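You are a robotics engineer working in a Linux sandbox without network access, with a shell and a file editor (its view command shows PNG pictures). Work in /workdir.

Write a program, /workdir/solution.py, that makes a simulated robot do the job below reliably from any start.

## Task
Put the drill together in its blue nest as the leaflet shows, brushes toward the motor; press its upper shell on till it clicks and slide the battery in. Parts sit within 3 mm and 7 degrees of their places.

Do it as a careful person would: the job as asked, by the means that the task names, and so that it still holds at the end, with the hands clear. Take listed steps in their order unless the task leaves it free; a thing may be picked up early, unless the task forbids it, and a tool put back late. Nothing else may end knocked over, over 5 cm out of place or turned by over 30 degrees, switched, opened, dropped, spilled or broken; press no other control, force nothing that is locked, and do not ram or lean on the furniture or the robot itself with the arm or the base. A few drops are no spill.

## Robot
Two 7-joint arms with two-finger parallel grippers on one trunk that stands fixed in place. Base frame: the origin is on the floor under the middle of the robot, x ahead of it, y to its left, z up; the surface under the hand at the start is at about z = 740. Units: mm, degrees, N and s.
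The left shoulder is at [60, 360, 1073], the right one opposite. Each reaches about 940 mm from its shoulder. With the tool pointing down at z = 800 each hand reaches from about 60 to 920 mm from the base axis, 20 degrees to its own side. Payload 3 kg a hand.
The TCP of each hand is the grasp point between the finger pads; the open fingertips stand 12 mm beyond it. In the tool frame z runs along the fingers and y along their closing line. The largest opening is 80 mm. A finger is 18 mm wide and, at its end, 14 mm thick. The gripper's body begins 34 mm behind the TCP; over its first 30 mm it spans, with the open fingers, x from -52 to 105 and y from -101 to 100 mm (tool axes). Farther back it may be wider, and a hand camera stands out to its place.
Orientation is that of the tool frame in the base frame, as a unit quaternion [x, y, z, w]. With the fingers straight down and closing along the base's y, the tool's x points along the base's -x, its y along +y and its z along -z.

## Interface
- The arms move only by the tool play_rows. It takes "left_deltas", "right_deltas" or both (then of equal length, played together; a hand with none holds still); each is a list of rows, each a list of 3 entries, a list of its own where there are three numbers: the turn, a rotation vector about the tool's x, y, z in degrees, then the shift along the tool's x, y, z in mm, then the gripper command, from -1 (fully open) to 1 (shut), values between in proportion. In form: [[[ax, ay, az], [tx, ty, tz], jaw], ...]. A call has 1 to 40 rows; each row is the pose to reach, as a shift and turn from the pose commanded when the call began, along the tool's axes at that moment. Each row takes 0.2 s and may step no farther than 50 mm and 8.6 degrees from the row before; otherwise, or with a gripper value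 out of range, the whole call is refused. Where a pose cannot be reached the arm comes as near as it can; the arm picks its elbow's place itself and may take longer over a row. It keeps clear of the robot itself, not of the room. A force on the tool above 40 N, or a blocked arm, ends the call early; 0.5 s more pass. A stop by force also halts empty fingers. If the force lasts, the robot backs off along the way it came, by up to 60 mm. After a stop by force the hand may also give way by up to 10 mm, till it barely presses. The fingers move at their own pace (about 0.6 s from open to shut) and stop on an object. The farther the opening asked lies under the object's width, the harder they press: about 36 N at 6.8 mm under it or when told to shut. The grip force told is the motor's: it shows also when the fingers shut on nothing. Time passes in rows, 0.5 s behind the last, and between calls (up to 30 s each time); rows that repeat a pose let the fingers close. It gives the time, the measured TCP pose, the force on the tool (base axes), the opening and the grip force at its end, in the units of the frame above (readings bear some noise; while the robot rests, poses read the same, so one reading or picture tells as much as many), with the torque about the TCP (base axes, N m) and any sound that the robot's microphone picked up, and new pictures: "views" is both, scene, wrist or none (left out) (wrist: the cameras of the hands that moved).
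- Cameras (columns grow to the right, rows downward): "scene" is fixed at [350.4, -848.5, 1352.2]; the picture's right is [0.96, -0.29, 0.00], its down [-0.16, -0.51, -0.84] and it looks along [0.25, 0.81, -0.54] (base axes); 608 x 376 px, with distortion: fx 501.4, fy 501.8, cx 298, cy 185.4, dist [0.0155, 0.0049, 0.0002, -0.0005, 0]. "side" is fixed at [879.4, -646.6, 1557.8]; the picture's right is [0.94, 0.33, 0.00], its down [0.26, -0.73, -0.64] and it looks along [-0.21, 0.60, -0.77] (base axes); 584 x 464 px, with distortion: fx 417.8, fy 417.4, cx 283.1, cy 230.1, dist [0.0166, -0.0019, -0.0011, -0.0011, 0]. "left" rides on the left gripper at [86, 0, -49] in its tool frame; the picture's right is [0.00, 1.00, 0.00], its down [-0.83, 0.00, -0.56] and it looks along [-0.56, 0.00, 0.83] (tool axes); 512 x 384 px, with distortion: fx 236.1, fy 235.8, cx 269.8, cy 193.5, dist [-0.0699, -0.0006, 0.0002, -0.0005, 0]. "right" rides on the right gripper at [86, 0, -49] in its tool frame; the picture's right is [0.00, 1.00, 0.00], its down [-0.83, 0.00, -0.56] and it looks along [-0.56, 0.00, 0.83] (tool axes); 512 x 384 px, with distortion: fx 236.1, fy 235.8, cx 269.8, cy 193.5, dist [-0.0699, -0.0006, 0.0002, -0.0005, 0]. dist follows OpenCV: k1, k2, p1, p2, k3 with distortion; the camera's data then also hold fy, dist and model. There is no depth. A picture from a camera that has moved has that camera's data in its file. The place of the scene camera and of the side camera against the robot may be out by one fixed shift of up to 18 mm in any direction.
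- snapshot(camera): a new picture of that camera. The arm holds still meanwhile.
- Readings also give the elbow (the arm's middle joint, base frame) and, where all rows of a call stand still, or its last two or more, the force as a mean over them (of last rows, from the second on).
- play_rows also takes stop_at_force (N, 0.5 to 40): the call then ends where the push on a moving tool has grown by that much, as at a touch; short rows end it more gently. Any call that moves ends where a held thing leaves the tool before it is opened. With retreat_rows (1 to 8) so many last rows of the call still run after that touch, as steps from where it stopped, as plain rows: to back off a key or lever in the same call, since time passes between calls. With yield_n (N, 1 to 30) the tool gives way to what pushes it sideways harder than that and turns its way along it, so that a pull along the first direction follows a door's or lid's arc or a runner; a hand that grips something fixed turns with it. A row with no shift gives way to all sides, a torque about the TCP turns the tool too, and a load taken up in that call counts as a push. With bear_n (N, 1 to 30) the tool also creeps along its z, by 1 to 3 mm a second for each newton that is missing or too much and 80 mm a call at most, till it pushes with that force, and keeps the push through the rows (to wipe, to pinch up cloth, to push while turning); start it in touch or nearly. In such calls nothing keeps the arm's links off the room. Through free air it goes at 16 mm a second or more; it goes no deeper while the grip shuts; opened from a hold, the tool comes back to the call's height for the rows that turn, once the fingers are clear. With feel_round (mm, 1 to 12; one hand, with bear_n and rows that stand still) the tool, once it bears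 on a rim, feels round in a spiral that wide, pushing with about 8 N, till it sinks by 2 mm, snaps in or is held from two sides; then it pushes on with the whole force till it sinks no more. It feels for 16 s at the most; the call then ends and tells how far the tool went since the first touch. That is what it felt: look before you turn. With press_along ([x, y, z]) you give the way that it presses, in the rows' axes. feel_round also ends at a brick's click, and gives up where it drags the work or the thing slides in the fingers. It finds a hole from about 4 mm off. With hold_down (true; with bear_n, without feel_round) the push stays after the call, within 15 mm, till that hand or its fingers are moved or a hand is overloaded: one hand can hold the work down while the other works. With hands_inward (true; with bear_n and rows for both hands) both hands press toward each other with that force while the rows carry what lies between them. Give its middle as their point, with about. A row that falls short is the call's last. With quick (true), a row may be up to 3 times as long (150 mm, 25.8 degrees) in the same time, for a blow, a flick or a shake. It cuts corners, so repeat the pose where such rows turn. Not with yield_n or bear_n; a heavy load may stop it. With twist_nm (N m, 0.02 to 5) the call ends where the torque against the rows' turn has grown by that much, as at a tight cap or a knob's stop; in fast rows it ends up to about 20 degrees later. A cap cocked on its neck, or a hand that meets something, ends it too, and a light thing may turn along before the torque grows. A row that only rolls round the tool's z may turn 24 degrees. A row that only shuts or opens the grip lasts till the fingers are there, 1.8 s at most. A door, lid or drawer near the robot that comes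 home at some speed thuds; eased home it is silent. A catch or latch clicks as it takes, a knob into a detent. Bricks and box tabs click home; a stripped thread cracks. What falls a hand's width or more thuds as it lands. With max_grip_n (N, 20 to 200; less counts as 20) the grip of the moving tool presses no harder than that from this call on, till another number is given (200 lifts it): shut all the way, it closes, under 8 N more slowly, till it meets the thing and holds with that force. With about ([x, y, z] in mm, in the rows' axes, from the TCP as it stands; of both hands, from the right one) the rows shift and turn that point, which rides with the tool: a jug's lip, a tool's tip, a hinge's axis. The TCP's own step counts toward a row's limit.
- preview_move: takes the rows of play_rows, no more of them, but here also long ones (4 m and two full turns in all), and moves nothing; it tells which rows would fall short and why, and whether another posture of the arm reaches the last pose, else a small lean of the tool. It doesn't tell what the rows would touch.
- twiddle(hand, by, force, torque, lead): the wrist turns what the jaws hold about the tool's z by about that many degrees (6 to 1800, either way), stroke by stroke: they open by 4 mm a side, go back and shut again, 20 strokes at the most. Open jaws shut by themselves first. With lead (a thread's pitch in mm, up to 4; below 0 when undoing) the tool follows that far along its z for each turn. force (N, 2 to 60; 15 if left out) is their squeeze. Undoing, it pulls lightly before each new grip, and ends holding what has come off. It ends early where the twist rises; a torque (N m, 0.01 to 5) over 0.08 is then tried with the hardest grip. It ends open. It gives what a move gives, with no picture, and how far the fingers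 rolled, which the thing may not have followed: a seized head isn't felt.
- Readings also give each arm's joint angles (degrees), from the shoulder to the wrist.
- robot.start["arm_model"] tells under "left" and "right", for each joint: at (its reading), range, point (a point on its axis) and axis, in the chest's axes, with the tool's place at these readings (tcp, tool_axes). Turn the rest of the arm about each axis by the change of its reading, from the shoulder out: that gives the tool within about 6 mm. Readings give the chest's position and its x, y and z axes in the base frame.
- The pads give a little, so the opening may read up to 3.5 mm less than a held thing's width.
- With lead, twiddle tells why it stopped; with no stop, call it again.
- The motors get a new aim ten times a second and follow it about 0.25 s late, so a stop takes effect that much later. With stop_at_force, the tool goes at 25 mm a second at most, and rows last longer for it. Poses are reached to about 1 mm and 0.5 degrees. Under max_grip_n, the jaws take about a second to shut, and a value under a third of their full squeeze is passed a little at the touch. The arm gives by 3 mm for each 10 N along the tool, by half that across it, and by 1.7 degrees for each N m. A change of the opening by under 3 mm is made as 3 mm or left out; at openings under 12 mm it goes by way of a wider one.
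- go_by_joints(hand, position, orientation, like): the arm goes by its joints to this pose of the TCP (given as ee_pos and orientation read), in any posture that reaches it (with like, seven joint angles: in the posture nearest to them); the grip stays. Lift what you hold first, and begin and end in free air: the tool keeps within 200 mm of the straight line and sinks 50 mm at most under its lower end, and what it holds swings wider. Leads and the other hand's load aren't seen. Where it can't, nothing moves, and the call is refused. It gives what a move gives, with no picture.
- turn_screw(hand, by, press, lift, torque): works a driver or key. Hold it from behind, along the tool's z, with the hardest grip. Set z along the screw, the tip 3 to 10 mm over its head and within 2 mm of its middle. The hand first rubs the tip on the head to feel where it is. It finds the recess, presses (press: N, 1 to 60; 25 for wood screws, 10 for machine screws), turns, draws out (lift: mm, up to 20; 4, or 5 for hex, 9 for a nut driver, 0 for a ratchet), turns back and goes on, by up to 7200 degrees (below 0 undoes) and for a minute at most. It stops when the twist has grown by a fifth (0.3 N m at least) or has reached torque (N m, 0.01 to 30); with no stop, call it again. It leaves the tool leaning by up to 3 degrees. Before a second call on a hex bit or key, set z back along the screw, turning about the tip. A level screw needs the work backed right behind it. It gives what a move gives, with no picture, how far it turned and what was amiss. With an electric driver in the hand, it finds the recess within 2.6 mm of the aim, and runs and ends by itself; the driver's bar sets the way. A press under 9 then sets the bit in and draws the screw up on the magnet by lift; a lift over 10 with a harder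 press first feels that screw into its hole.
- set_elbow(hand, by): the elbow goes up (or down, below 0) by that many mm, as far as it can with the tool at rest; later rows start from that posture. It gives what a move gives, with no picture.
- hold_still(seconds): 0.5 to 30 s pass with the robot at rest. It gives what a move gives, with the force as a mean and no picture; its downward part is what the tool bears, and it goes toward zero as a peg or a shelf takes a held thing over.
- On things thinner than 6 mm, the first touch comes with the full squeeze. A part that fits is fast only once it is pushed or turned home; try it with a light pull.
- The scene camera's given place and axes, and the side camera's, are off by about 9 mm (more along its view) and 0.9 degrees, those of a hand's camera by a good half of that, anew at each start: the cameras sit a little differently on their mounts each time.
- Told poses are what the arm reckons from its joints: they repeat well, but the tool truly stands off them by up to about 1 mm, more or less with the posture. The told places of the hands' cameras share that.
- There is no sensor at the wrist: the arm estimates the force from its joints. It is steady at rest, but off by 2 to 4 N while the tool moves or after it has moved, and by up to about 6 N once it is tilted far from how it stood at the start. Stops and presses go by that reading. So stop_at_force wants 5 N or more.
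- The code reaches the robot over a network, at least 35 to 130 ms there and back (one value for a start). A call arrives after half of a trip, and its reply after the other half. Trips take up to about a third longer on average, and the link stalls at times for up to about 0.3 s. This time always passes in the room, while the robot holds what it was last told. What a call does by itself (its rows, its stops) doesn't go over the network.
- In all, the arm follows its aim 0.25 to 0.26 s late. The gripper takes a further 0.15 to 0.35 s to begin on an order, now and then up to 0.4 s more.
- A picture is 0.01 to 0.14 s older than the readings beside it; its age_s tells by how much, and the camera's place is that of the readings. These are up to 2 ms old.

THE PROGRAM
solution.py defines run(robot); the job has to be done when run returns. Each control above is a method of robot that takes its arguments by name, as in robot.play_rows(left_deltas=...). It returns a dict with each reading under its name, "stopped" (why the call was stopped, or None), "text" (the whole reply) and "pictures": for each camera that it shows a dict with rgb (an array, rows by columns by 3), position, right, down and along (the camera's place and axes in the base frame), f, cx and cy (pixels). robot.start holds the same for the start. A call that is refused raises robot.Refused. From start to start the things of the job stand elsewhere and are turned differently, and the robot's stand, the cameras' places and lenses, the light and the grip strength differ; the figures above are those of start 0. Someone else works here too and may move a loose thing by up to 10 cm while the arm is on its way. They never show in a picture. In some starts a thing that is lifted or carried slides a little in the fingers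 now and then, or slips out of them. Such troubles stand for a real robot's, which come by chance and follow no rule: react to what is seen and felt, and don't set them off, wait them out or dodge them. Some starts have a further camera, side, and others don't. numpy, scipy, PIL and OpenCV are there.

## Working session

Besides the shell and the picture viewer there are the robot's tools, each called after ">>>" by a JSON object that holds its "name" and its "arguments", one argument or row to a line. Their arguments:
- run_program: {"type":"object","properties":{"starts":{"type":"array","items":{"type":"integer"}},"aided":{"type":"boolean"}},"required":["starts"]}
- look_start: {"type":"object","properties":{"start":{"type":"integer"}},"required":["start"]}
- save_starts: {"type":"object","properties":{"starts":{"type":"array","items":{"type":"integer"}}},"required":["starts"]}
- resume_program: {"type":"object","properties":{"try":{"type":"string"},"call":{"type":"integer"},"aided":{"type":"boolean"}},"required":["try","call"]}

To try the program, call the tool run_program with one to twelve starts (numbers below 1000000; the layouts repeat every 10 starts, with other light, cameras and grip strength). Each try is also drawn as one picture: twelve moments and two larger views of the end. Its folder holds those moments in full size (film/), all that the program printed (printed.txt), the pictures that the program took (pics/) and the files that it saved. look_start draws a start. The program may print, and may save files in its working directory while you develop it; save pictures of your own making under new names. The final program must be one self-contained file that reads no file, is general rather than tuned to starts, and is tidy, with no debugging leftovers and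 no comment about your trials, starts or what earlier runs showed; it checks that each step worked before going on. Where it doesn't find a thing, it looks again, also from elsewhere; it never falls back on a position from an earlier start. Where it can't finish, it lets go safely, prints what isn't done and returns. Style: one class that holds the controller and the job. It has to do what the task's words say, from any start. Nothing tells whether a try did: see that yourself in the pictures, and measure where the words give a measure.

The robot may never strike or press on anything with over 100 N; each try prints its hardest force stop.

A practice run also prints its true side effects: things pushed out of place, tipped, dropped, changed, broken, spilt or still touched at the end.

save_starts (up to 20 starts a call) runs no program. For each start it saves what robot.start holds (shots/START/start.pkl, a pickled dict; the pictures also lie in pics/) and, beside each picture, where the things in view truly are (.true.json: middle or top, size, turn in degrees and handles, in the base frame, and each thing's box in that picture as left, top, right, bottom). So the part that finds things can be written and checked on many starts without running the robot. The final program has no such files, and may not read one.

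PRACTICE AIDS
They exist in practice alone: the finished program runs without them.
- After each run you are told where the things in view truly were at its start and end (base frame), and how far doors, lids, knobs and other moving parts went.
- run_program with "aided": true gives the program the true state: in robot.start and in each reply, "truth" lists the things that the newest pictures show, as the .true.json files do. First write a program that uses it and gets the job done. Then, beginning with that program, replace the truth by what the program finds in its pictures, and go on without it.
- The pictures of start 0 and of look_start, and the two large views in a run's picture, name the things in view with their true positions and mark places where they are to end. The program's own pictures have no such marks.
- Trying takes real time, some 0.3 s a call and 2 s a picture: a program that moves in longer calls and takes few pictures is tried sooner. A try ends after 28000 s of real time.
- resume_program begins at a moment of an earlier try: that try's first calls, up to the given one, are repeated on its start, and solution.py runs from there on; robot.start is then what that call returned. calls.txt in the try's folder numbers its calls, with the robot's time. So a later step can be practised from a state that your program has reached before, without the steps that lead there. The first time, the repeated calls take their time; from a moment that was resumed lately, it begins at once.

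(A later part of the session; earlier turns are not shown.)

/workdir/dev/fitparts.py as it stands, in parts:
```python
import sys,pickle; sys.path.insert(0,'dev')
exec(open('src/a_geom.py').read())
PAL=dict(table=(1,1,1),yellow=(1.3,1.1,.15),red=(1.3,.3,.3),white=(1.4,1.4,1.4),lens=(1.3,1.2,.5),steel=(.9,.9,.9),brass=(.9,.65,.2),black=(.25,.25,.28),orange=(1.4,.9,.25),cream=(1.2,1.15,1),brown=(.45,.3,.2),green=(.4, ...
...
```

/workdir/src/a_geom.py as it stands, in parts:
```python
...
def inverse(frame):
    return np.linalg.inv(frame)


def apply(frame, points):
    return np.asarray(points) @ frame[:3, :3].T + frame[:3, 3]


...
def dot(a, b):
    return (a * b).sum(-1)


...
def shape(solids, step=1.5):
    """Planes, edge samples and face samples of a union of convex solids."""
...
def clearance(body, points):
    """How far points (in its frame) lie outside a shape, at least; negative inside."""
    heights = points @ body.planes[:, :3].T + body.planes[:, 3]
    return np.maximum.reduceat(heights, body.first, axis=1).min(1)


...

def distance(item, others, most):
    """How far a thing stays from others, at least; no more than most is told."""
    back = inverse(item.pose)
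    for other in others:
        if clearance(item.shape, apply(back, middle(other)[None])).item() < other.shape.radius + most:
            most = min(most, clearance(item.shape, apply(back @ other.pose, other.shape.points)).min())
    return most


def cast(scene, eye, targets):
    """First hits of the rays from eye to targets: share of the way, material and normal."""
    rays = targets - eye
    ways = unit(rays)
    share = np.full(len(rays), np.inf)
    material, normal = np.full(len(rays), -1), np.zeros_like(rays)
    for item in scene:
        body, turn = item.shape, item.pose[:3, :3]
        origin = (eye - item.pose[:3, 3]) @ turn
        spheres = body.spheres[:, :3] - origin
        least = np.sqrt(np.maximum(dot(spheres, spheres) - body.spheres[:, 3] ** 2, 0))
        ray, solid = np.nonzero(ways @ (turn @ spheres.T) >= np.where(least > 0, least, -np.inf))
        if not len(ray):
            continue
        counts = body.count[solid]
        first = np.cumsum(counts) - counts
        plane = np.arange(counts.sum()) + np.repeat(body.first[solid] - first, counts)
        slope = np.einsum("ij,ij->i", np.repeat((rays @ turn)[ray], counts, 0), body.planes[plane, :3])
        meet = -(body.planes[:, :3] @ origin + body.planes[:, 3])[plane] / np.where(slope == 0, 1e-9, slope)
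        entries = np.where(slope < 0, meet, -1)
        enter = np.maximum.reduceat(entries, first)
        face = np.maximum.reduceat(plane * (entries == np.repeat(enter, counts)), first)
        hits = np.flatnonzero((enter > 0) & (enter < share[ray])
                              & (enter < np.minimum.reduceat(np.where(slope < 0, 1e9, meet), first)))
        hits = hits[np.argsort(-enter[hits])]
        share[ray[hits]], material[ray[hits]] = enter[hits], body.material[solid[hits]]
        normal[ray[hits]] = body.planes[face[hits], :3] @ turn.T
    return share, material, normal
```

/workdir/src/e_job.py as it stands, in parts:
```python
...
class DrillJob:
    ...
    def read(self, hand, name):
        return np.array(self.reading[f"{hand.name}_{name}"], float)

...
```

```bash
cd /workdir; cat dev/wrap.py dev/build.py dev/t23.py dev/t20.py dev/t22.py; cat /tmp/exp_drop.py
```

```text
# ================================================================ development only
import pickle, time, os, sys, traceback
np.set_printoptions(suppress=True, linewidth=200, precision=1)
DEV = Record(calls=0, tiles=[], t0=time.time(), quiet=False, pics=0, offline=False, time=0, truth={})
def _f(v, n=1): return '[' + ' '.join(('%.' + str(n) + 'f') % x for x in np.ravel(v)) + ']'
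def _rgb(v): return np.clip(v.image[:, :, ::-1] * 150, 0, 255).astype(np.uint8)
def _overlay(it, v, scene, text, n=200, dots=True):
    c = middle(it); half = max(it.shape.radius * 1.15, 26)
    d = unit(c - v.pose[:3, 3]); r = unit(np.cross(v.pose[:3, 1], d)); dn = np.cross(d, r); g = np.mgrid[-1:1:n * 1j, -1:1:n * 1j] * half
    im = cv2.remap(_rgb(v), project(v, c + g[1][..., None] * r + g[0][..., None] * dn).astype(np.float32), None, cv2.INTER_CUBIC)
    if dots:
        e = outline(it, v.pose[:3, 3], [it] + scene + v.near); q = e.points - v.pose[:3, 3]; q = q / (q @ d)[:, None] * length(c - v.pose[:3, 3])
        for a, b in zip(q @ r, q @ dn): cv2.circle(im, (int((a / half + 1) * (n - 1) * 2), int((b / half + 1) * (n - 1) * 2)), 2, (0, 255, 0), -1, cv2.LINE_AA, 2)
    cv2.putText(im, text, (2, 12), 0, .4, (0, 0, 255), 1)
    return im
def _tile(it, views, job, text):
    for v in views:
        cv2.imwrite('tile_%03d_%03d.jpg' % (DEV.calls, DEV.pics), _overlay(it, v, [o for o in job.around(it) if o.shape is not it.shape], '%d %s' % (DEV.calls, text))); DEV.pics += 1
def trace(what, *a):
    p = lambda *x: print('#%d' % DEV.calls, *x, flush=True)
    if what == 'play':
        hand, options, miss, r = a; n = hand.name
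        extra = r['text'] if DEV.text else ''
        sound = ['HEARD ' + str(r['heard'])] if r.get('heard') else []
        p('  .', n[0], _f(r[n + '_ee_pos']), 'miss', _f(miss), 'F', _f(r[n + '_ft_force']), 'gap', r[n + '_finger_gap'], r[n + '_grasp_force'], options or '', (r['stopped'] or '').split('; the commanded')[0].replace('the force on the tool changed by as much as was asked', 'touch'), *sound, *[k + ': ' + str(r[k])[:150] for k in r if 'reach' in k or 'short' in k])
    elif what == 'calib':
        hand, job, views, shift = a
        p('calib', hand.name, 'shift', np.round(shift, 1), _f(six(hand.camera @ inverse(hand.mount))), 'nest', _f(job.shell.pose[:3, 3]), '%.2f' % heading(job.shell.pose), 'cpu %.0f' % time.process_time())
    elif what == 'found':
        part, it = a
        p('found', part.kind.name, it and (_f(middle(it), 0), round(heading(it.pose)), round(it.score, 2)))
    elif what == 'examined':
        part, it, views, job = a
        if it:
            p('EXAMINED', part.kind.name, _f(middle(it), 0), 'up', _f(it.pose[2, :3], 2), 'yaw %.0f score %.2f' % (heading(it.pose), it.score), 'truth', [(t['centre'], t['yaw'], t['tilt']) for n, t in DEV.truth.values() if NAMES.get(t['name']) == part.kind.name and n > DEV.calls - 6], 'cpu %.0f' % time.process_time())
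            _tile(it, views[:2], job, 'examined')
    elif what == 'recognise':
        part, found, newest = a
        p('  recognise', part.kind.name, [it and round(it.score, 2) for it in found], 'newest', newest and round(newest, 2))
    elif what == 'fit':
        tag, it, views, fit, job, delta = a
        p('  fit', tag, 'support %.2f' % fit[0], 'spread', _f(fit[1], 2), 'delta', _f(delta, 2))
        if tag != 'shell' and len(views) < 3: _tile(it, views, job, tag)
    elif what == 'plan':
        plan, job = a
        p('PLAN', plan.part.kind.name, plan.hand.name, 'cost %.0f' % plan.cost, 'at', _f(job.stance(plan.hand, plan.start @ plan.reach), 0), 'w %.0f %.0f' % (plan.grip.width, plan.gap), plan.base.kind.name if plan.base else '', '' if plan.final else 'to ' + _f(job.stance(plan.hand, plan.goal @ plan.grip.tool), 0), 'cpu %.0f t %.0f' % (time.process_time(), DEV.time))
    elif what == 'checkpoint':
        job = a[0]
        if job.parts[-3].home: judge(job)
        robot, job.robot = job.robot, None
        for it in job.parts: it.shape.templates.clear()
        for h in job.hands: h.__dict__.pop('first_view', None)
        pickle.dump((DEV.calls, job.__dict__), open('state_%03d.pkl' % DEV.calls, 'wb')); job.robot = robot
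    else:
        p(what, *[_f(x, 2) if isinstance(x, np.ndarray) else x for x in a])
DEV.text = False
class Logged:
    def __init__(self, robot):
        self.robot, self.start, self.Refused = robot, robot.start, robot.Refused
        self.file = open('log.pkl', 'wb'); self.keep('start', {}, robot.start)
    def keep(self, name, args, reply):
        reply = dict(reply)
        reply['pictures'] = {k: dict(v, rgb=cv2.imencode('.png', v['rgb'])[1]) for k, v in (reply.get('pictures') or {}).items()}
        pickle.dump((DEV.calls, name, args, reply), self.file); self.file.flush()
    def __getattr__(self, name):
        def call(**args):
            DEV.calls += 1
            reply = getattr(self.robot, name)(**args); DEV.time = reply.get('time', DEV.time)
            for t in reply.get('truth') or []:
                if ('lever' in t['name'] or 'clip' in t['name']) and t['tilt'] != DEV.truth.get(t['name'] + '0', (0, {'tilt': 0}))[1]['tilt']: print('#%d TILT' % DEV.calls, t['name'], t['tilt'], 't', DEV.time)
            for t in reply.get('truth') or []: DEV.truth[t['name'] + str(int(t['centre'][0] > 700) * ('brush' in t['name']))] = (DEV.calls, t)
            self.keep(name, args, reply); return reply
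        return call
def truths(*names):
    for k, (n, t) in DEV.truth.items():
        if not names or any(x in k for x in names): print('#%d truth' % n, k, t['centre'], 'yaw', t['yaw'], 'tilt', t['tilt'], t['foot_top_z'])
def run(robot):
    if not RESUME: job = DrillJob(Logged(robot))
    else:
        job = DrillJob.__new__(DrillJob); job.robot = Logged(robot)
        DEV.calls, state = pickle.load(open(RESUME, 'rb')); state.pop('robot'); job.__dict__.update(state)
        for it, fresh in zip(job.parts, [Record(kind=k, seat=s) for k in kinds() for s in k.seats]): it.kind, it.shape, it.seat, it.tries = fresh.kind, fresh.kind.shape, fresh.seat, 0
        for it in [job.table, job.shell, job.plate] + job.cards: it.lost = False
        job.survey = lambda: None
    real, sys.stdout = sys.stdout, open('trace.txt', 'w')
    try: experiment(job) if 'experiment' in globals() else job.run()
    finally: sys.stdout.flush(); sys.stdout = real
    print(*[l for l in open('trace.txt') if l.startswith(('Setback', 'Not done', 'The drill'))][-8:], sep='', end='')
    print('cpu %.0f real %.0f robot %.0f calls %d' % (time.process_time(), time.time() - DEV.t0, DEV.time, DEV.calls))
NAMES={'brass brush holder':'brush holder','dust filter':'dust filter','yellow reversing lever':'reversing lever','white work light':'work light','red speed slide':'speed slide','belt clip':'belt clip','drill motor':'motor','gear unit with chuck':'gear unit','grey terminal block':'terminal block','green control board':'control board','blue capacitor':'capacitor','trigger switch':'trigger switch','upper drill shell':'upper shell','drill battery':'battery'}
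def judge(job, tag='JUDGE'):
    if not job.robot.start.get('truth'): return
    T = job.robot.robot.snapshot(camera='scene')['truth']; DEV.calls += 1
    top = [t for t in T if t['name'] == 'lower drill shell'] or [t for t in T if t['name'] == 'upper drill shell' and job.lid.home]
    if not top: return
    S = pose((*top[0]['centre'][:2], TABLE), top[0]['yaw'] * .5 + heading(job.shell.pose) * .5) @ pose((*-job.lid.shape.middle[:2], 0)); out = []
    for t in T:
        c = [(apply(inverse(S), t['centre']) - apply(p.seat, p.shape.middle), p) for p in job.parts if p.kind.name == NAMES.get(t['name']) and p.home]
        if c:
            e, p = min(c, key=lambda x: length(x[0])); s = p.kind.symmetry
            out.append('%s %s y%.0f t%s' % (p.kind.name[:7], _f(e), (t['yaw'] - heading(S @ p.seat) + s / 2) % s - s / 2, t['tilt']))
    print(tag, ' | '.join(out))
import sys,glob,re
src='\n'.join(open(f).read() for f in sorted(glob.glob('/workdir/src/[a-e]_*.py')))
if len(sys.argv)>1 and sys.argv[1]=='final':
    src=''.join(l for l in src.splitlines(True) if not l.rstrip().endswith('# dev'))
else:
    src+=open('/workdir/dev/wrap.py').read()+'RESUME = %r\n'%(sys.argv[1] if len(sys.argv)>1 and sys.argv[1]!='-' else None)
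if len(sys.argv)>2: src+=open(sys.argv[2]).read()
open('/workdir/solution.py','w').write(src); compile(src,'solution.py','exec'); print(len(src.splitlines()),'lines')
# plans for fallen parts at random places
exec(open('dev/lay.py').read().split("if __name__")[0])
def chain(job,p):
    txt=''
    for k in range(5):
        try: pl=job.choose_plan(p)
        except RuntimeError: return txt+'NONE'
        st=job.stance(pl.hand,pl.start@pl.reach); en=job.stance(pl.hand,pl.goal@pl.grip.tool)
        txt+=('' if pl.part is p else '['+pl.part.kind.name[:4]+']')+f"{pl.hand.name[0]}{pl.cost:.0f}"
        if pl.final: return txt
        txt+=f"({st[4]:.0f}>{en[4]:.0f}{pl.base.kind.name[0] if pl.base else ''}{'' if is_upright(pl.goal) else '_'}) "; pl.part.pose=pl.goal
    return txt+'LOOP'
if __name__=='__main__':
  for s in map(int,sys.argv[1:]):
    rng=np.random.default_rng(s); job=mk(s); job.in_reach=lambda plan:True; out=[]; t0=time.time()
    for p in job.parts: p.lost=False
    for p in job.parts:
        if len(p.kind.downs)>1:
            for _ in range(100):
                f=rng.uniform(0,1); c=middle(p)*(1-f)+f*apply(job.shell.pose@p.seat,(0,0,0))+rng.uniform(-40,40,3)
                spot=job.footings(p,c,1)
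                if not len(spot) or spot[0,2]>747: continue
                d=p.kind.downs[rng.choice([1,2,3,4,1,2,3,4,5]) if p.kind.symmetry!=180 else rng.choice([1,3] if 'filter' in p.kind.name else [2,4])]
                it=thing(p.shape,raised(standing(p.shape,spot[0],yawed(levelling(d),[rng.uniform(0,360)])[0]),.3))
                if p.kind.axis: it.pose=unrolled(it,p.kind.axis)
                if distance(it,[o for o in job.things(p)],3)>0: break
            p.pose=it.pose; t1=time.time(); out.append(p.kind.name[:5]+('^' if d[2]>.9 else '')+':'+chain(job,p)+' %.0fs'%(time.time()-t1))
        p.pose=job.shell.pose@p.seat; p.home=True
    print(s,*out,sep=' | ',flush=True)
# plans for all layouts from the true poses
exec(open('dev/lay.py').read().split("if __name__")[0])
for s in map(int,sys.argv[1:]):
    job=mk(s); job.in_reach=lambda plan:True; out=[]; t0=time.time()
    for p in job.parts: p.lost=False
    for p in job.parts:
        txt=p.kind.name[:5]+':'
        for k in range(4):
            try: pl=job.choose_plan(p)
            except RuntimeError: txt+='NONE'; break
            st=job.stance(pl.hand,pl.start@pl.reach); tw=six(inverse(pl.grip.tool)@pl.reach)[3:]
            txt+=('' if pl.part is p else '['+pl.part.kind.name[:4]+']')+f"{pl.hand.name[0]}{pl.cost:.0f}"+(f"w{pl.grip.weight}" if pl.grip.weight else '')
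            if pl.final: break
            txt+=f"(t{st[4]:.0f} r{st[5]:.0f} x{length(tw):.0f})>"; pl.part.pose=pl.goal
        p.pose=job.shell.pose@p.seat; p.home=True; out.append(txt)
    print(s,'%.0fs'%(time.time()-t0),*out,flush=True)
exec(open('dev/rv.py').read())
for RUN in sys.argv[1:]:
    t0=time.time()
    for h in pickle.load(open(f'/tmp/holds_{RUN}.pkl','rb')):
        v=h.view; v.image=v.image.astype(np.float32); maps=evidence(v,[])
        frame=v.tool@h.hold; drops=np.arange(-2,12.1,.5)
        c=apply(frame,h.shape.middle)-drops[:,None]*[0,0,1]
        s=scores(maps,h.shape,c,frame[None,:3,:3]).ravel()
        b=s.argmax()
        seen=thing(h.shape,raised(frame,-drops[b])); fit=refine(seen,[v],h.scene,np.r_[.5*abs(h.hold[1,:2]),1,.3,.3,.5],(2.5,1.5,1.5))
        d=(seen.pose-frame)[2,3]
        print(RUN[-1],h.n,h.name[:8],'dry' if h.dry else '   ','best %.1f %.2f zero %.2f'%(drops[b],s[b],s[2:7].max()),'fit %.1f s %.2f'%(-d,fit[0]),'<<<' if abs(d)>1 else '')
    print(time.time()-t0)
def true_of(job, part, near):
    T = job.robot.snapshot(camera='scene')['truth']
    c = [t for t in T if NAMES.get(t['name']) == part.kind.name] + [t for n, t in DEV.truth.values() if NAMES.get(t['name']) == part.kind.name and n > DEV.calls - 8]
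    return min(c, key=lambda t: length(np.array(t['centre'][:2]) - near[:2]), default=None)
def experiment(job):
    rng = np.random.default_rng(int(abs(job.read(job.hands[0], 'ee_pos')).sum() * 10))
    job.survey(); trace('checkpoint', job); cases = []
    for part in [job.parts[i] for i in rng.permutation(15)]:
        try:
            plans = []
            for _ in range(3):
                try:
                    plans = job.direct_plans(part, part.pose)
                    if not plans or not job.in_reach(plans[0]): plans = []; break
                    job.pick(plans[0]); break
                except RuntimeError as e:
                    print('Setback', e); plans = []
                    if part.lost: break
            if not plans: continue
            hand = plans[0].hand; where = rng.choice(['table', 'plate', 'shell', 'shell'] if part.shape.radius < 30 else ['table', 'plate', 'plate'])
            if where == 'table': target = middle(part) + rng.uniform(-60, 60, 3); target[0] = min(target[0], 740)
            elif where == 'plate': target = apply(job.shell.pose, (rng.uniform(-140, -50), rng.uniform(-180, -50), 0))
            else: target = apply(job.shell.pose, (rng.uniform(-70, 70), rng.uniform(-28, 28), 0)) if rng.random() < .5 else apply(job.shell.pose @ HANDLE, (rng.uniform(-25, 25), rng.uniform(-150, -30), 0))
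            a = rng.uniform(0, 6.28); step = rng.choice([12, 20, 35]); way = np.array([np.cos(a), np.sin(a), 0]) * step
            tool = (job.shell.pose @ part.seat @ inverse(part.hold)); tool[:3, 3] = (*target[:2], CRUISE)
            job.travel(hand, pose(-3 * way) @ tool)
            rows = job.rows(hand, [pose(k * way) @ tool for k in (-2, -1, 0, 1)] + [pose(way) @ tool] * 3)
            for r in rows[hand.name + '_deltas'][1:]: r[2] = -1
            job.reading = job.robot.play_rows(views='none', **rows); hand.aim = job.tool(hand); hand.load = None; hand.gap = 80.
            part.pose, part.lost = pose((*target[:2], TABLE)), True
            first = DEV.calls; far = []
            for offset in ((-60, -70), (-60, 70), (70, 70), (70, -70)):
                job.peer(hand, np.r_[target[:2] + offset, TABLE + 160]); far.append(DEV.calls)
            t = true_of(job, part, target)
            print('DROP', part.kind.name, where, step, _f(target[:2], 0), t and (t['centre'], t['yaw'], t['tilt'], t['foot_top_z']))
            if t:
                c = np.array(t['centre'], float); part.pose = centred(part.shape, c, pose(yaw=t['yaw'])[:3, :3])
                first = DEV.calls; keep, part.pose = part.pose, None
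                try: job.look_round(hand, c + rng.uniform(-4, 4, 3), 95 + 25 * (part.shape.radius > 40))
                finally: part.pose = keep
                t = true_of(job, part, c)
                cases.append(dict(index=[p is part for p in job.parts].index(True), target=target, truth=t, far=far, close=(first, DEV.calls), where=where, step=step, poses=[p.pose for p in job.parts], lost=[p.lost for p in job.parts]))
                pickle.dump(cases, open('cases.pkl', 'wb'))
        except (RuntimeError, job.robot.Refused) as e:
            print('Setback', e)
            for h in job.hands:
                if h.load: job.put_back(h, h.load.pose)
```

```bash
cd /workdir; export OMP_NUM_THREADS=1 OPENBLAS_NUM_THREADS=1
python3 - <<'E'
import re
p='src/a_geom.py'; s=open(p).read()
old=s[s.index('def distance('):s.index('def cast(')]
new='''def distance(item, others, most):
    """How far a thing stays from others, at least; no more than most is told."""
    body = item.shape
    frames = inverse(item.pose) @ np.array([other.pose for other in others])
    middles = dot(frames[:, :3, :3], np.array([other.shape.middle for other in others])[:, None]) + frames[:, :3, 3]
    for other, frame, gap in zip(others, frames, clearance(body, middles)):
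        if gap < other.shape.radius + most and most > 0:
            heights = (body.planes[:, :3] @ apply(frame, other.shape.corners).T).min(1) + body.planes[:, 3]
            if np.maximum.reduceat(heights, body.first).min() < most:
                points = apply(frame, other.shape.points)
                for axis in (2, 0, 1):
                    points = points[(points[:, axis] > body.low[axis] - most) & (points[:, axis] < body.high[axis] + most)]
                most = clearance(body, points).min(initial=most)
    return most


'''
s=s.replace(old,new); open(p,'w').write(s)
E
grep -n "distance(" src/*.py; cat dev/lay.py | head -40; python3 dev/build.py; python3 -m cProfile -s tottime dev/t23.py 0 | head -40
```

```text
src/a_geom.py:198:def distance(item, others, most):
src/e_job.py:144:            most = distance(item, others, min(floor, most + margin)) - margin
src/e_job.py:554:                if high - low > 5 and distance(thing(self.palm, tool), [thing(body, pose())], 3) > 2:
src/e_job.py:630:        near = [other for other in loose if distance(part, [other], 60) < 60]
src/e_job.py:631:        near.sort(key=lambda other: distance(part, [other], 60))
exec(open('dev/lib.py').read()); exec(open('src/e_job.py').read()); trace=lambda *a:None
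def mk(s):
    vs,parts,nest,leaf=data8(s); job=DrillJob(Record(start=pickle.load(open(f'shots/{s}/start.pkl','rb'))))
    job.shell.pose=job.plate.pose=nest[0].pose; n=nest[0].pose[:3,3]
    job.cards=[thing(LEAF,pose((leaf['centre'][0],leaf['centre'][1],740),leaf['yaw']+90)@pose((-96.5,0,0))),thing(LEAF,pose(n+[146,-548,0]))]
    for p in job.parts:
        q=[q for q in parts if q.kind.name==p.kind.name][0]; parts=[r for r in parts if r is not q]; p.pose=q.pose
    return job
if __name__=='__main__':
  ims=[]
  for s in range(10):
    job=mk(s); im=np.full((400,330,3),255,np.uint8); P=lambda p:np.int32(np.c_[(p[:,0]-360)*.45,(380-p[:,1])*.45]*8)
    for it in job.things():
        for pts in it.shape.solids: cv2.polylines(im,[cv2.convexHull(P(apply(it.pose,pts)))],True,(0,0,0) if not hasattr(it,'kind') else (0,0,200),1,cv2.LINE_AA,3)
        if hasattr(it,'kind'): cv2.putText(im,it.kind.name[:3],tuple(P(middle(it)[None])[0]//8+[5,-3]),0,.35,(200,0,0))
    cv2.putText(im,str(s),(5,20),0,.7,(0,0,0),2); ims.append(im)
  sheet(ims,5)
1858 lines
0 | brush:l14(-12>78b) r4 1s | brush:r15(10>12_) l15(-12>78b) r5 30s | dust :r23(-12>78b) r5 1s | rever:r13(-12>78b) l7 1s | work :l9(0>-0_) l15(-12>78b) r4 29s | speed:r13(-12>78b) r4 1s | belt :r14(-12>78b) l1 1s | termi:r7(0>0_) r20(44>-46b) l1 8s | contr:r8(0>0_) l16(-12>78b) l1 3s | capac:r13(-24>66b) l1 1s | trigg:l10(-12>78b) l7 1s | batte:l20(-24>66) r0 0s
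         18724326 function calls (18709001 primitive calls) in 85.303 seconds

   Ordered by: internal time

   ncalls  tottime  percall  cumtime  percall filename:lineno(function)
    68061   13.432    0.000   37.400    0.001 <string>:198(distance)
   482482   11.767    0.000   11.918    0.000 <string>:52(apply)
   116238    5.432    0.000    7.489    0.000 <string>:20(pose)
   930422    5.181    0.000    5.181    0.000 {method 'reduce' of 'numpy.ufunc' objects}
   209390    4.233    0.000    4.233    0.000 {method 'reduceat' of 'numpy.ufunc' objects}
    27242    3.966    0.000   12.980    0.000 <string>:120(stance)
   119798    3.747    0.000    9.442    0.000 <string>:154(clearance)
   106186    3.513    0.000    4.907    0.000 _index_tricks_impl.py:344(__getitem__)
   116951    2.495    0.000    4.994    0.000 _linalg.py:557(inv)
   854246    2.078    0.000    2.078    0.000 {built-in method numpy.array}
       46    1.626    0.035    6.950    0.151 <string>:119(shape)
    27258    1.609    0.000    2.991    0.000 numeric.py:2373(isclose)
    26152    1.540    0.000    2.122    0.000 _linalg.py:1689(svd)
   150341    0.956    0.000    1.301    0.000 _twodim_base_impl.py:176(eye)
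     7744    0.935    0.000    2.208    0.000 <string>:169(levelling)
  1743538    0.754    0.000    0.755    0.000 {built-in method builtins.isinstance}
    21292    0.740    0.000    3.520    0.000 <string>:18(between_fingers)
    54428    0.658    0.000    0.658    0.000 <string>:126(easy_yaw)
    19717    0.641    0.000   42.365    0.002 <string>:137(room)
    27186    0.594    0.000   15.292    0.001 <string>:130(slack)
   451128    0.563    0.000    3.865    0.000 {method 'min' of 'numpy.ndarray' objects}
    68565    0.524    0.000    1.141    0.000 <string>:72(dot)
   170361    0.499    0.000    0.962    0.000 _linalg.py:207(_commonType)
   203895    0.497    0.000    3.558    0.000 <string>:194(summit)
   109156    0.462    0.000    1.345    0.000 fromnumeric.py:89(_wrapreduction_any_all)
    38424    0.461    0.000    0.584    0.000 _function_base_impl.py:5289(delete)
    13593    0.458    0.000    5.717    0.000 <string>:147(at_cruise)
   288029    0.412    0.000    0.722    0.000 __init__.py:330(_compile)
   287615    0.412    0.000    0.412    0.000 {method 'match' of 're.Pattern' objects}
     7684    0.410    0.000    2.462    0.000 <string>:559(takes)
    42/32    0.390    0.009   75.943    2.373 <string>:593(relay_plans)
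   287160    0.388    0.000    1.436    0.000 __init__.py:164(match)
    19719    0.376    0.000    3.513    0.000 <string>:74(fingers)
   170364    0.346    0.000    0.843    0.000 _ufunc_config.py:448(__enter__)
```

```bash
cd /workdir; export OMP_NUM_THREADS=1 OPENBLAS_NUM_THREADS=1
sed -i 's/if gap < other.shape.radius + most and most > 0:/if gap < other.shape.radius + most:/' src/a_geom.py
(python3 dev/t23.py 0 1 2 3 4 > /tmp/a.txt 2>&1 &  python3 dev/t23.py 5 6 7 8 9 > /tmp/b.txt 2>&1; wait); cat /tmp/a.txt /tmp/b.txt
```

```text
Still running in the background as job /tmp/bash_jobs.1000/b9d043b38369 (pid 6114).
```

```bash
cd /workdir; export OMP_NUM_THREADS=1 OPENBLAS_NUM_THREADS=1
(python3 dev/t20.py 0 1 2 3 4 > /tmp/a2.txt 2>&1 &  python3 dev/t20.py 5 6 7 8 9 > /tmp/b2.txt 2>&1; wait); cat /tmp/a2.txt /tmp/b2.txt
```

```text
0 2s brush:r8 brush:l33w3(t44 r0 x0)>r1 dust :r8w2(t12 r0 x0)>r1 rever:r3 work :r0 speed:r0 belt :l1 motor:l10 gear :l13 termi:r0 contr:r1 capac:r0 trigg:r15w1 upper:r3 batte:l1
1 2s brush:r1 brush:r4 dust :r1 rever:r3 work :r7(t12 r0 x0)>r0 speed:r0 belt :r0 motor:r21w3(t35 r0 x0)>r4 gear :l27w3 termi:l4 contr:l6(t-22 r0 x0)>r0 capac:l9 trigg:r6w1 upper:r2 batte:r0
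2 1s brush:l20 brush:l0(t0 r0 x0)>r1 dust :l0(t0 r0 x0)>r1 rever:l11w1 work :l6w1(t-12 r0 x0)>r9w1 speed:r9w1(t-12 r0 x0)>r0 belt :r0 motor:r4 gear :r1 termi:r0 contr:r0 capac:l5 trigg:r6w1 upper:r0 batte:r1
3 1s brush:r1 brush:r3 dust :r1 rever:l4 work :l14w1 speed:r8 belt :r5 motor:r0(t0 r0 x0)>r4 gear :l8 termi:l11w1(t24 r0 x0)>r0 contr:r0 capac:r0 trigg:r7w1 upper:r1 batte:r0
4 2s brush:r1 brush:r1 dust :r1 rever:r3 work :r0 speed:r5 belt :l11 motor:r6(t-12 r0 x0)>r9 gear :l8 termi:r0 contr:r11w1(t-22 r0 x18)>r0 capac:l1 trigg:r15w1 upper:r0 batte:r0
5 1s brush:l8 brush:r7 dust :r6 rever:r6w1 work :l29w1(t-22 r-0 x0)>r0 speed:r8 belt :l1 motor:l11 gear :l13 termi:r0 contr:l1 capac:r8 trigg:r6w1 upper:r4 batte:l1
6 7s brush:r4(t12 r0 x0)>r1 brush:l29(t44 r8 x37)>r1 dust :l1(t0 r0 x0)>r1 rever:r6 work :r0 speed:r0 belt :r3 motor:l11 gear :l3 termi:r0 contr:r0 capac:r0 trigg:r7w1 upper:r1 batte:r0
7 2s brush:l5 brush:r1 dust :r1 rever:l4 work :r0 speed:l6 belt :l7 motor:l13w3(t-12 r0 x0)>r4 gear :l1 termi:r0 contr:r0 capac:l4 trigg:l7w1 upper:r2 batte:r0
8 3s brush:r1 brush:r6 dust :r2 rever:r8 work :l2 speed:r0 belt :r2 motor:l10 gear :l8 termi:r1 contr:r0 capac:r4(t12 r0 x0)>r0 trigg:r6w1 upper:r0 batte:l1
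9 2s brush:r1 brush:l6(t0 r0 x0)>r1 dust :r1 rever:r12 work :r0 speed:l7 belt :l1 motor:r16w3(t24 r0 x0)>r4 gear :l12w3(t24 r0 x18)>r6 termi:r3w1(t0 r0 x0)>r0 contr:r0 capac:r0 trigg:r6w1 upper:r3 batte:r0
```

```bash
cd /workdir; cat /tmp/a.txt /tmp/b.txt; ps aux | grep t23 | head
```

```text
0 | brush:l14(-12>78b) r4 1s | brush:r15(10>12_) l15(-12>78b) r5 31s | dust :r23(-12>78b) r5 1s | rever:r13(-12>78b) l7 1s | work :l9(0>-0_) l15(-12>78b) r4 34s | speed:r13(-12>78b) r4 1s | belt :r14(-12>78b) l1 1s | termi:r7(0>0_) r20(44>-46b) l1 10s | contr:r8(0>0_) l16(-12>78b) l1 4s | capac:r13(-24>66b) l1 1s | trigg:l10(-12>78b) l7 1s | batte:l20(-24>66) r0 0s
1 | brush:l16(-24>66b) r1 1s | brush:l17(-12>78b) r2 1s | dust :r18(-12>78b) r1 1s | rever^:NONE 8s | work :r17(23>24_) r13(-12>78b) r0 23s | speed:r13(-12>78b) r0 1s | belt :r17(-24>66b) r2 1s | termi:NONE 56s | contr:l31(35>-55b) r0 1s | capac:NONE 60s | trigg:r10(-12>78b) r8 1s | batte:r3(0>0_) l12(-24>66) l1 3s
2 | brush:l6(0>0_) r14(-12>78b) r2 7s | brush:l14(-12>78b) r2 1s | dust :l18(-12>78b) r2 1s | rever^:NONE 10s | work :r7(0>0_) r18(-12>78b) r4 10s | speed:r11(0>-0_) r15(-12>78b) r10 9s | belt :r22(-24>66b) r0 1s | termi:r17(-12>78b) r1 1s | contr:r16(-12>78b) r1 1s | capac:r5(0>8_) r16(-12>78b) r0 12s | trigg:r10(-12>78b) r6 0s | batte:r20(-24>66) r0 0s
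3 | brush:r5(0>0_) r15(-12>78b) r1 9s | brush:r15(-12>78b) r1 1s | dust :r17(-12>78b) r1 0s | rever^:NONE 11s | work :r16(-12>78b) r0 1s | speed:r15(-12>78b) r0 1s | belt :l18(-12>78b) r0 1s | termi:l13(0>0_) r16(-12>78b) r0 8s | contr:r16(-12>78b) r0 1s | capac:l13(-12>78b) r0 1s | trigg:r10(-12>78b) r7 1s | batte:r12(-24>66) r0 0s
4 | brush:l15(-12>78b) r1 1s | brush:l14(-12>78b) r1 1s | dust :r9(0>0_) r19(-12>78b) r1 5s | rever^:[work]r0(0>0) NONE 28s | work :l13(-12>78b) l5 1s | speed:r13(-12>78b) r0 1s | belt :l21(-12>78b) r0 1s | termi:r15(-12>78b) r0 0s | contr:r16(-12>78b) r0 1s | capac:r5(0>8_) r16(-12>78b) r0 13s | trigg:r12(-12>78b) r8 1s | batte:r14(-24>66) r0 0s
5 | brush:l15(-12>78b) l8 1s | brush:r14(0>0_) r15(-12>78b) r8 29s | dust :r18(-12>78b) r8 1s | rever:r14(-12>78b) l4 1s | work ^:l13(-12>78b_) l13(-12>78b) l1 4s | speed:r9(0>0_) r14(-12>78b) l13 52s | belt :r15(-12>78b) l1 1s | termi:NONE 56s | contr:r9(0>0_) r16(-12>78b) l1 35s | capac:r10(12>5_) l16(-12>78b) l1 8s | trigg:l10(-12>78b) l7 1s | batte:r14(-24>66) r0 0s
6 | brush:r17(-12>78b) r1 1s | brush:l8(-12>-12_) r14(-12>78b) r1 7s | dust :l18(-12>78b) r1 1s | rever:r9(0>0_) l16(-12>78b) r6 13s | work :r11(-10>-12_) r13(-12>78b) r0 58s | speed:r3(0>0_) l13(-12>78b) r4 8s | belt ^:r12(-24>66b_) r14(-12>78b) r0 35s | termi:r14(0>0_) r16(44>-46b) r0 14s | contr:r7(0>0_) r16(-12>78b) r0 8s | capac:r5(0>0u_) r15(-12>78b) r0 13s | trigg^:r11(-12>78b_) r10(-12>78b) r6 3s | batte:r12(-24>66) r0 0s
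agent     6159  0.0  0.0   4320  2660 ?        S    18:59   0:00 grep t23
```

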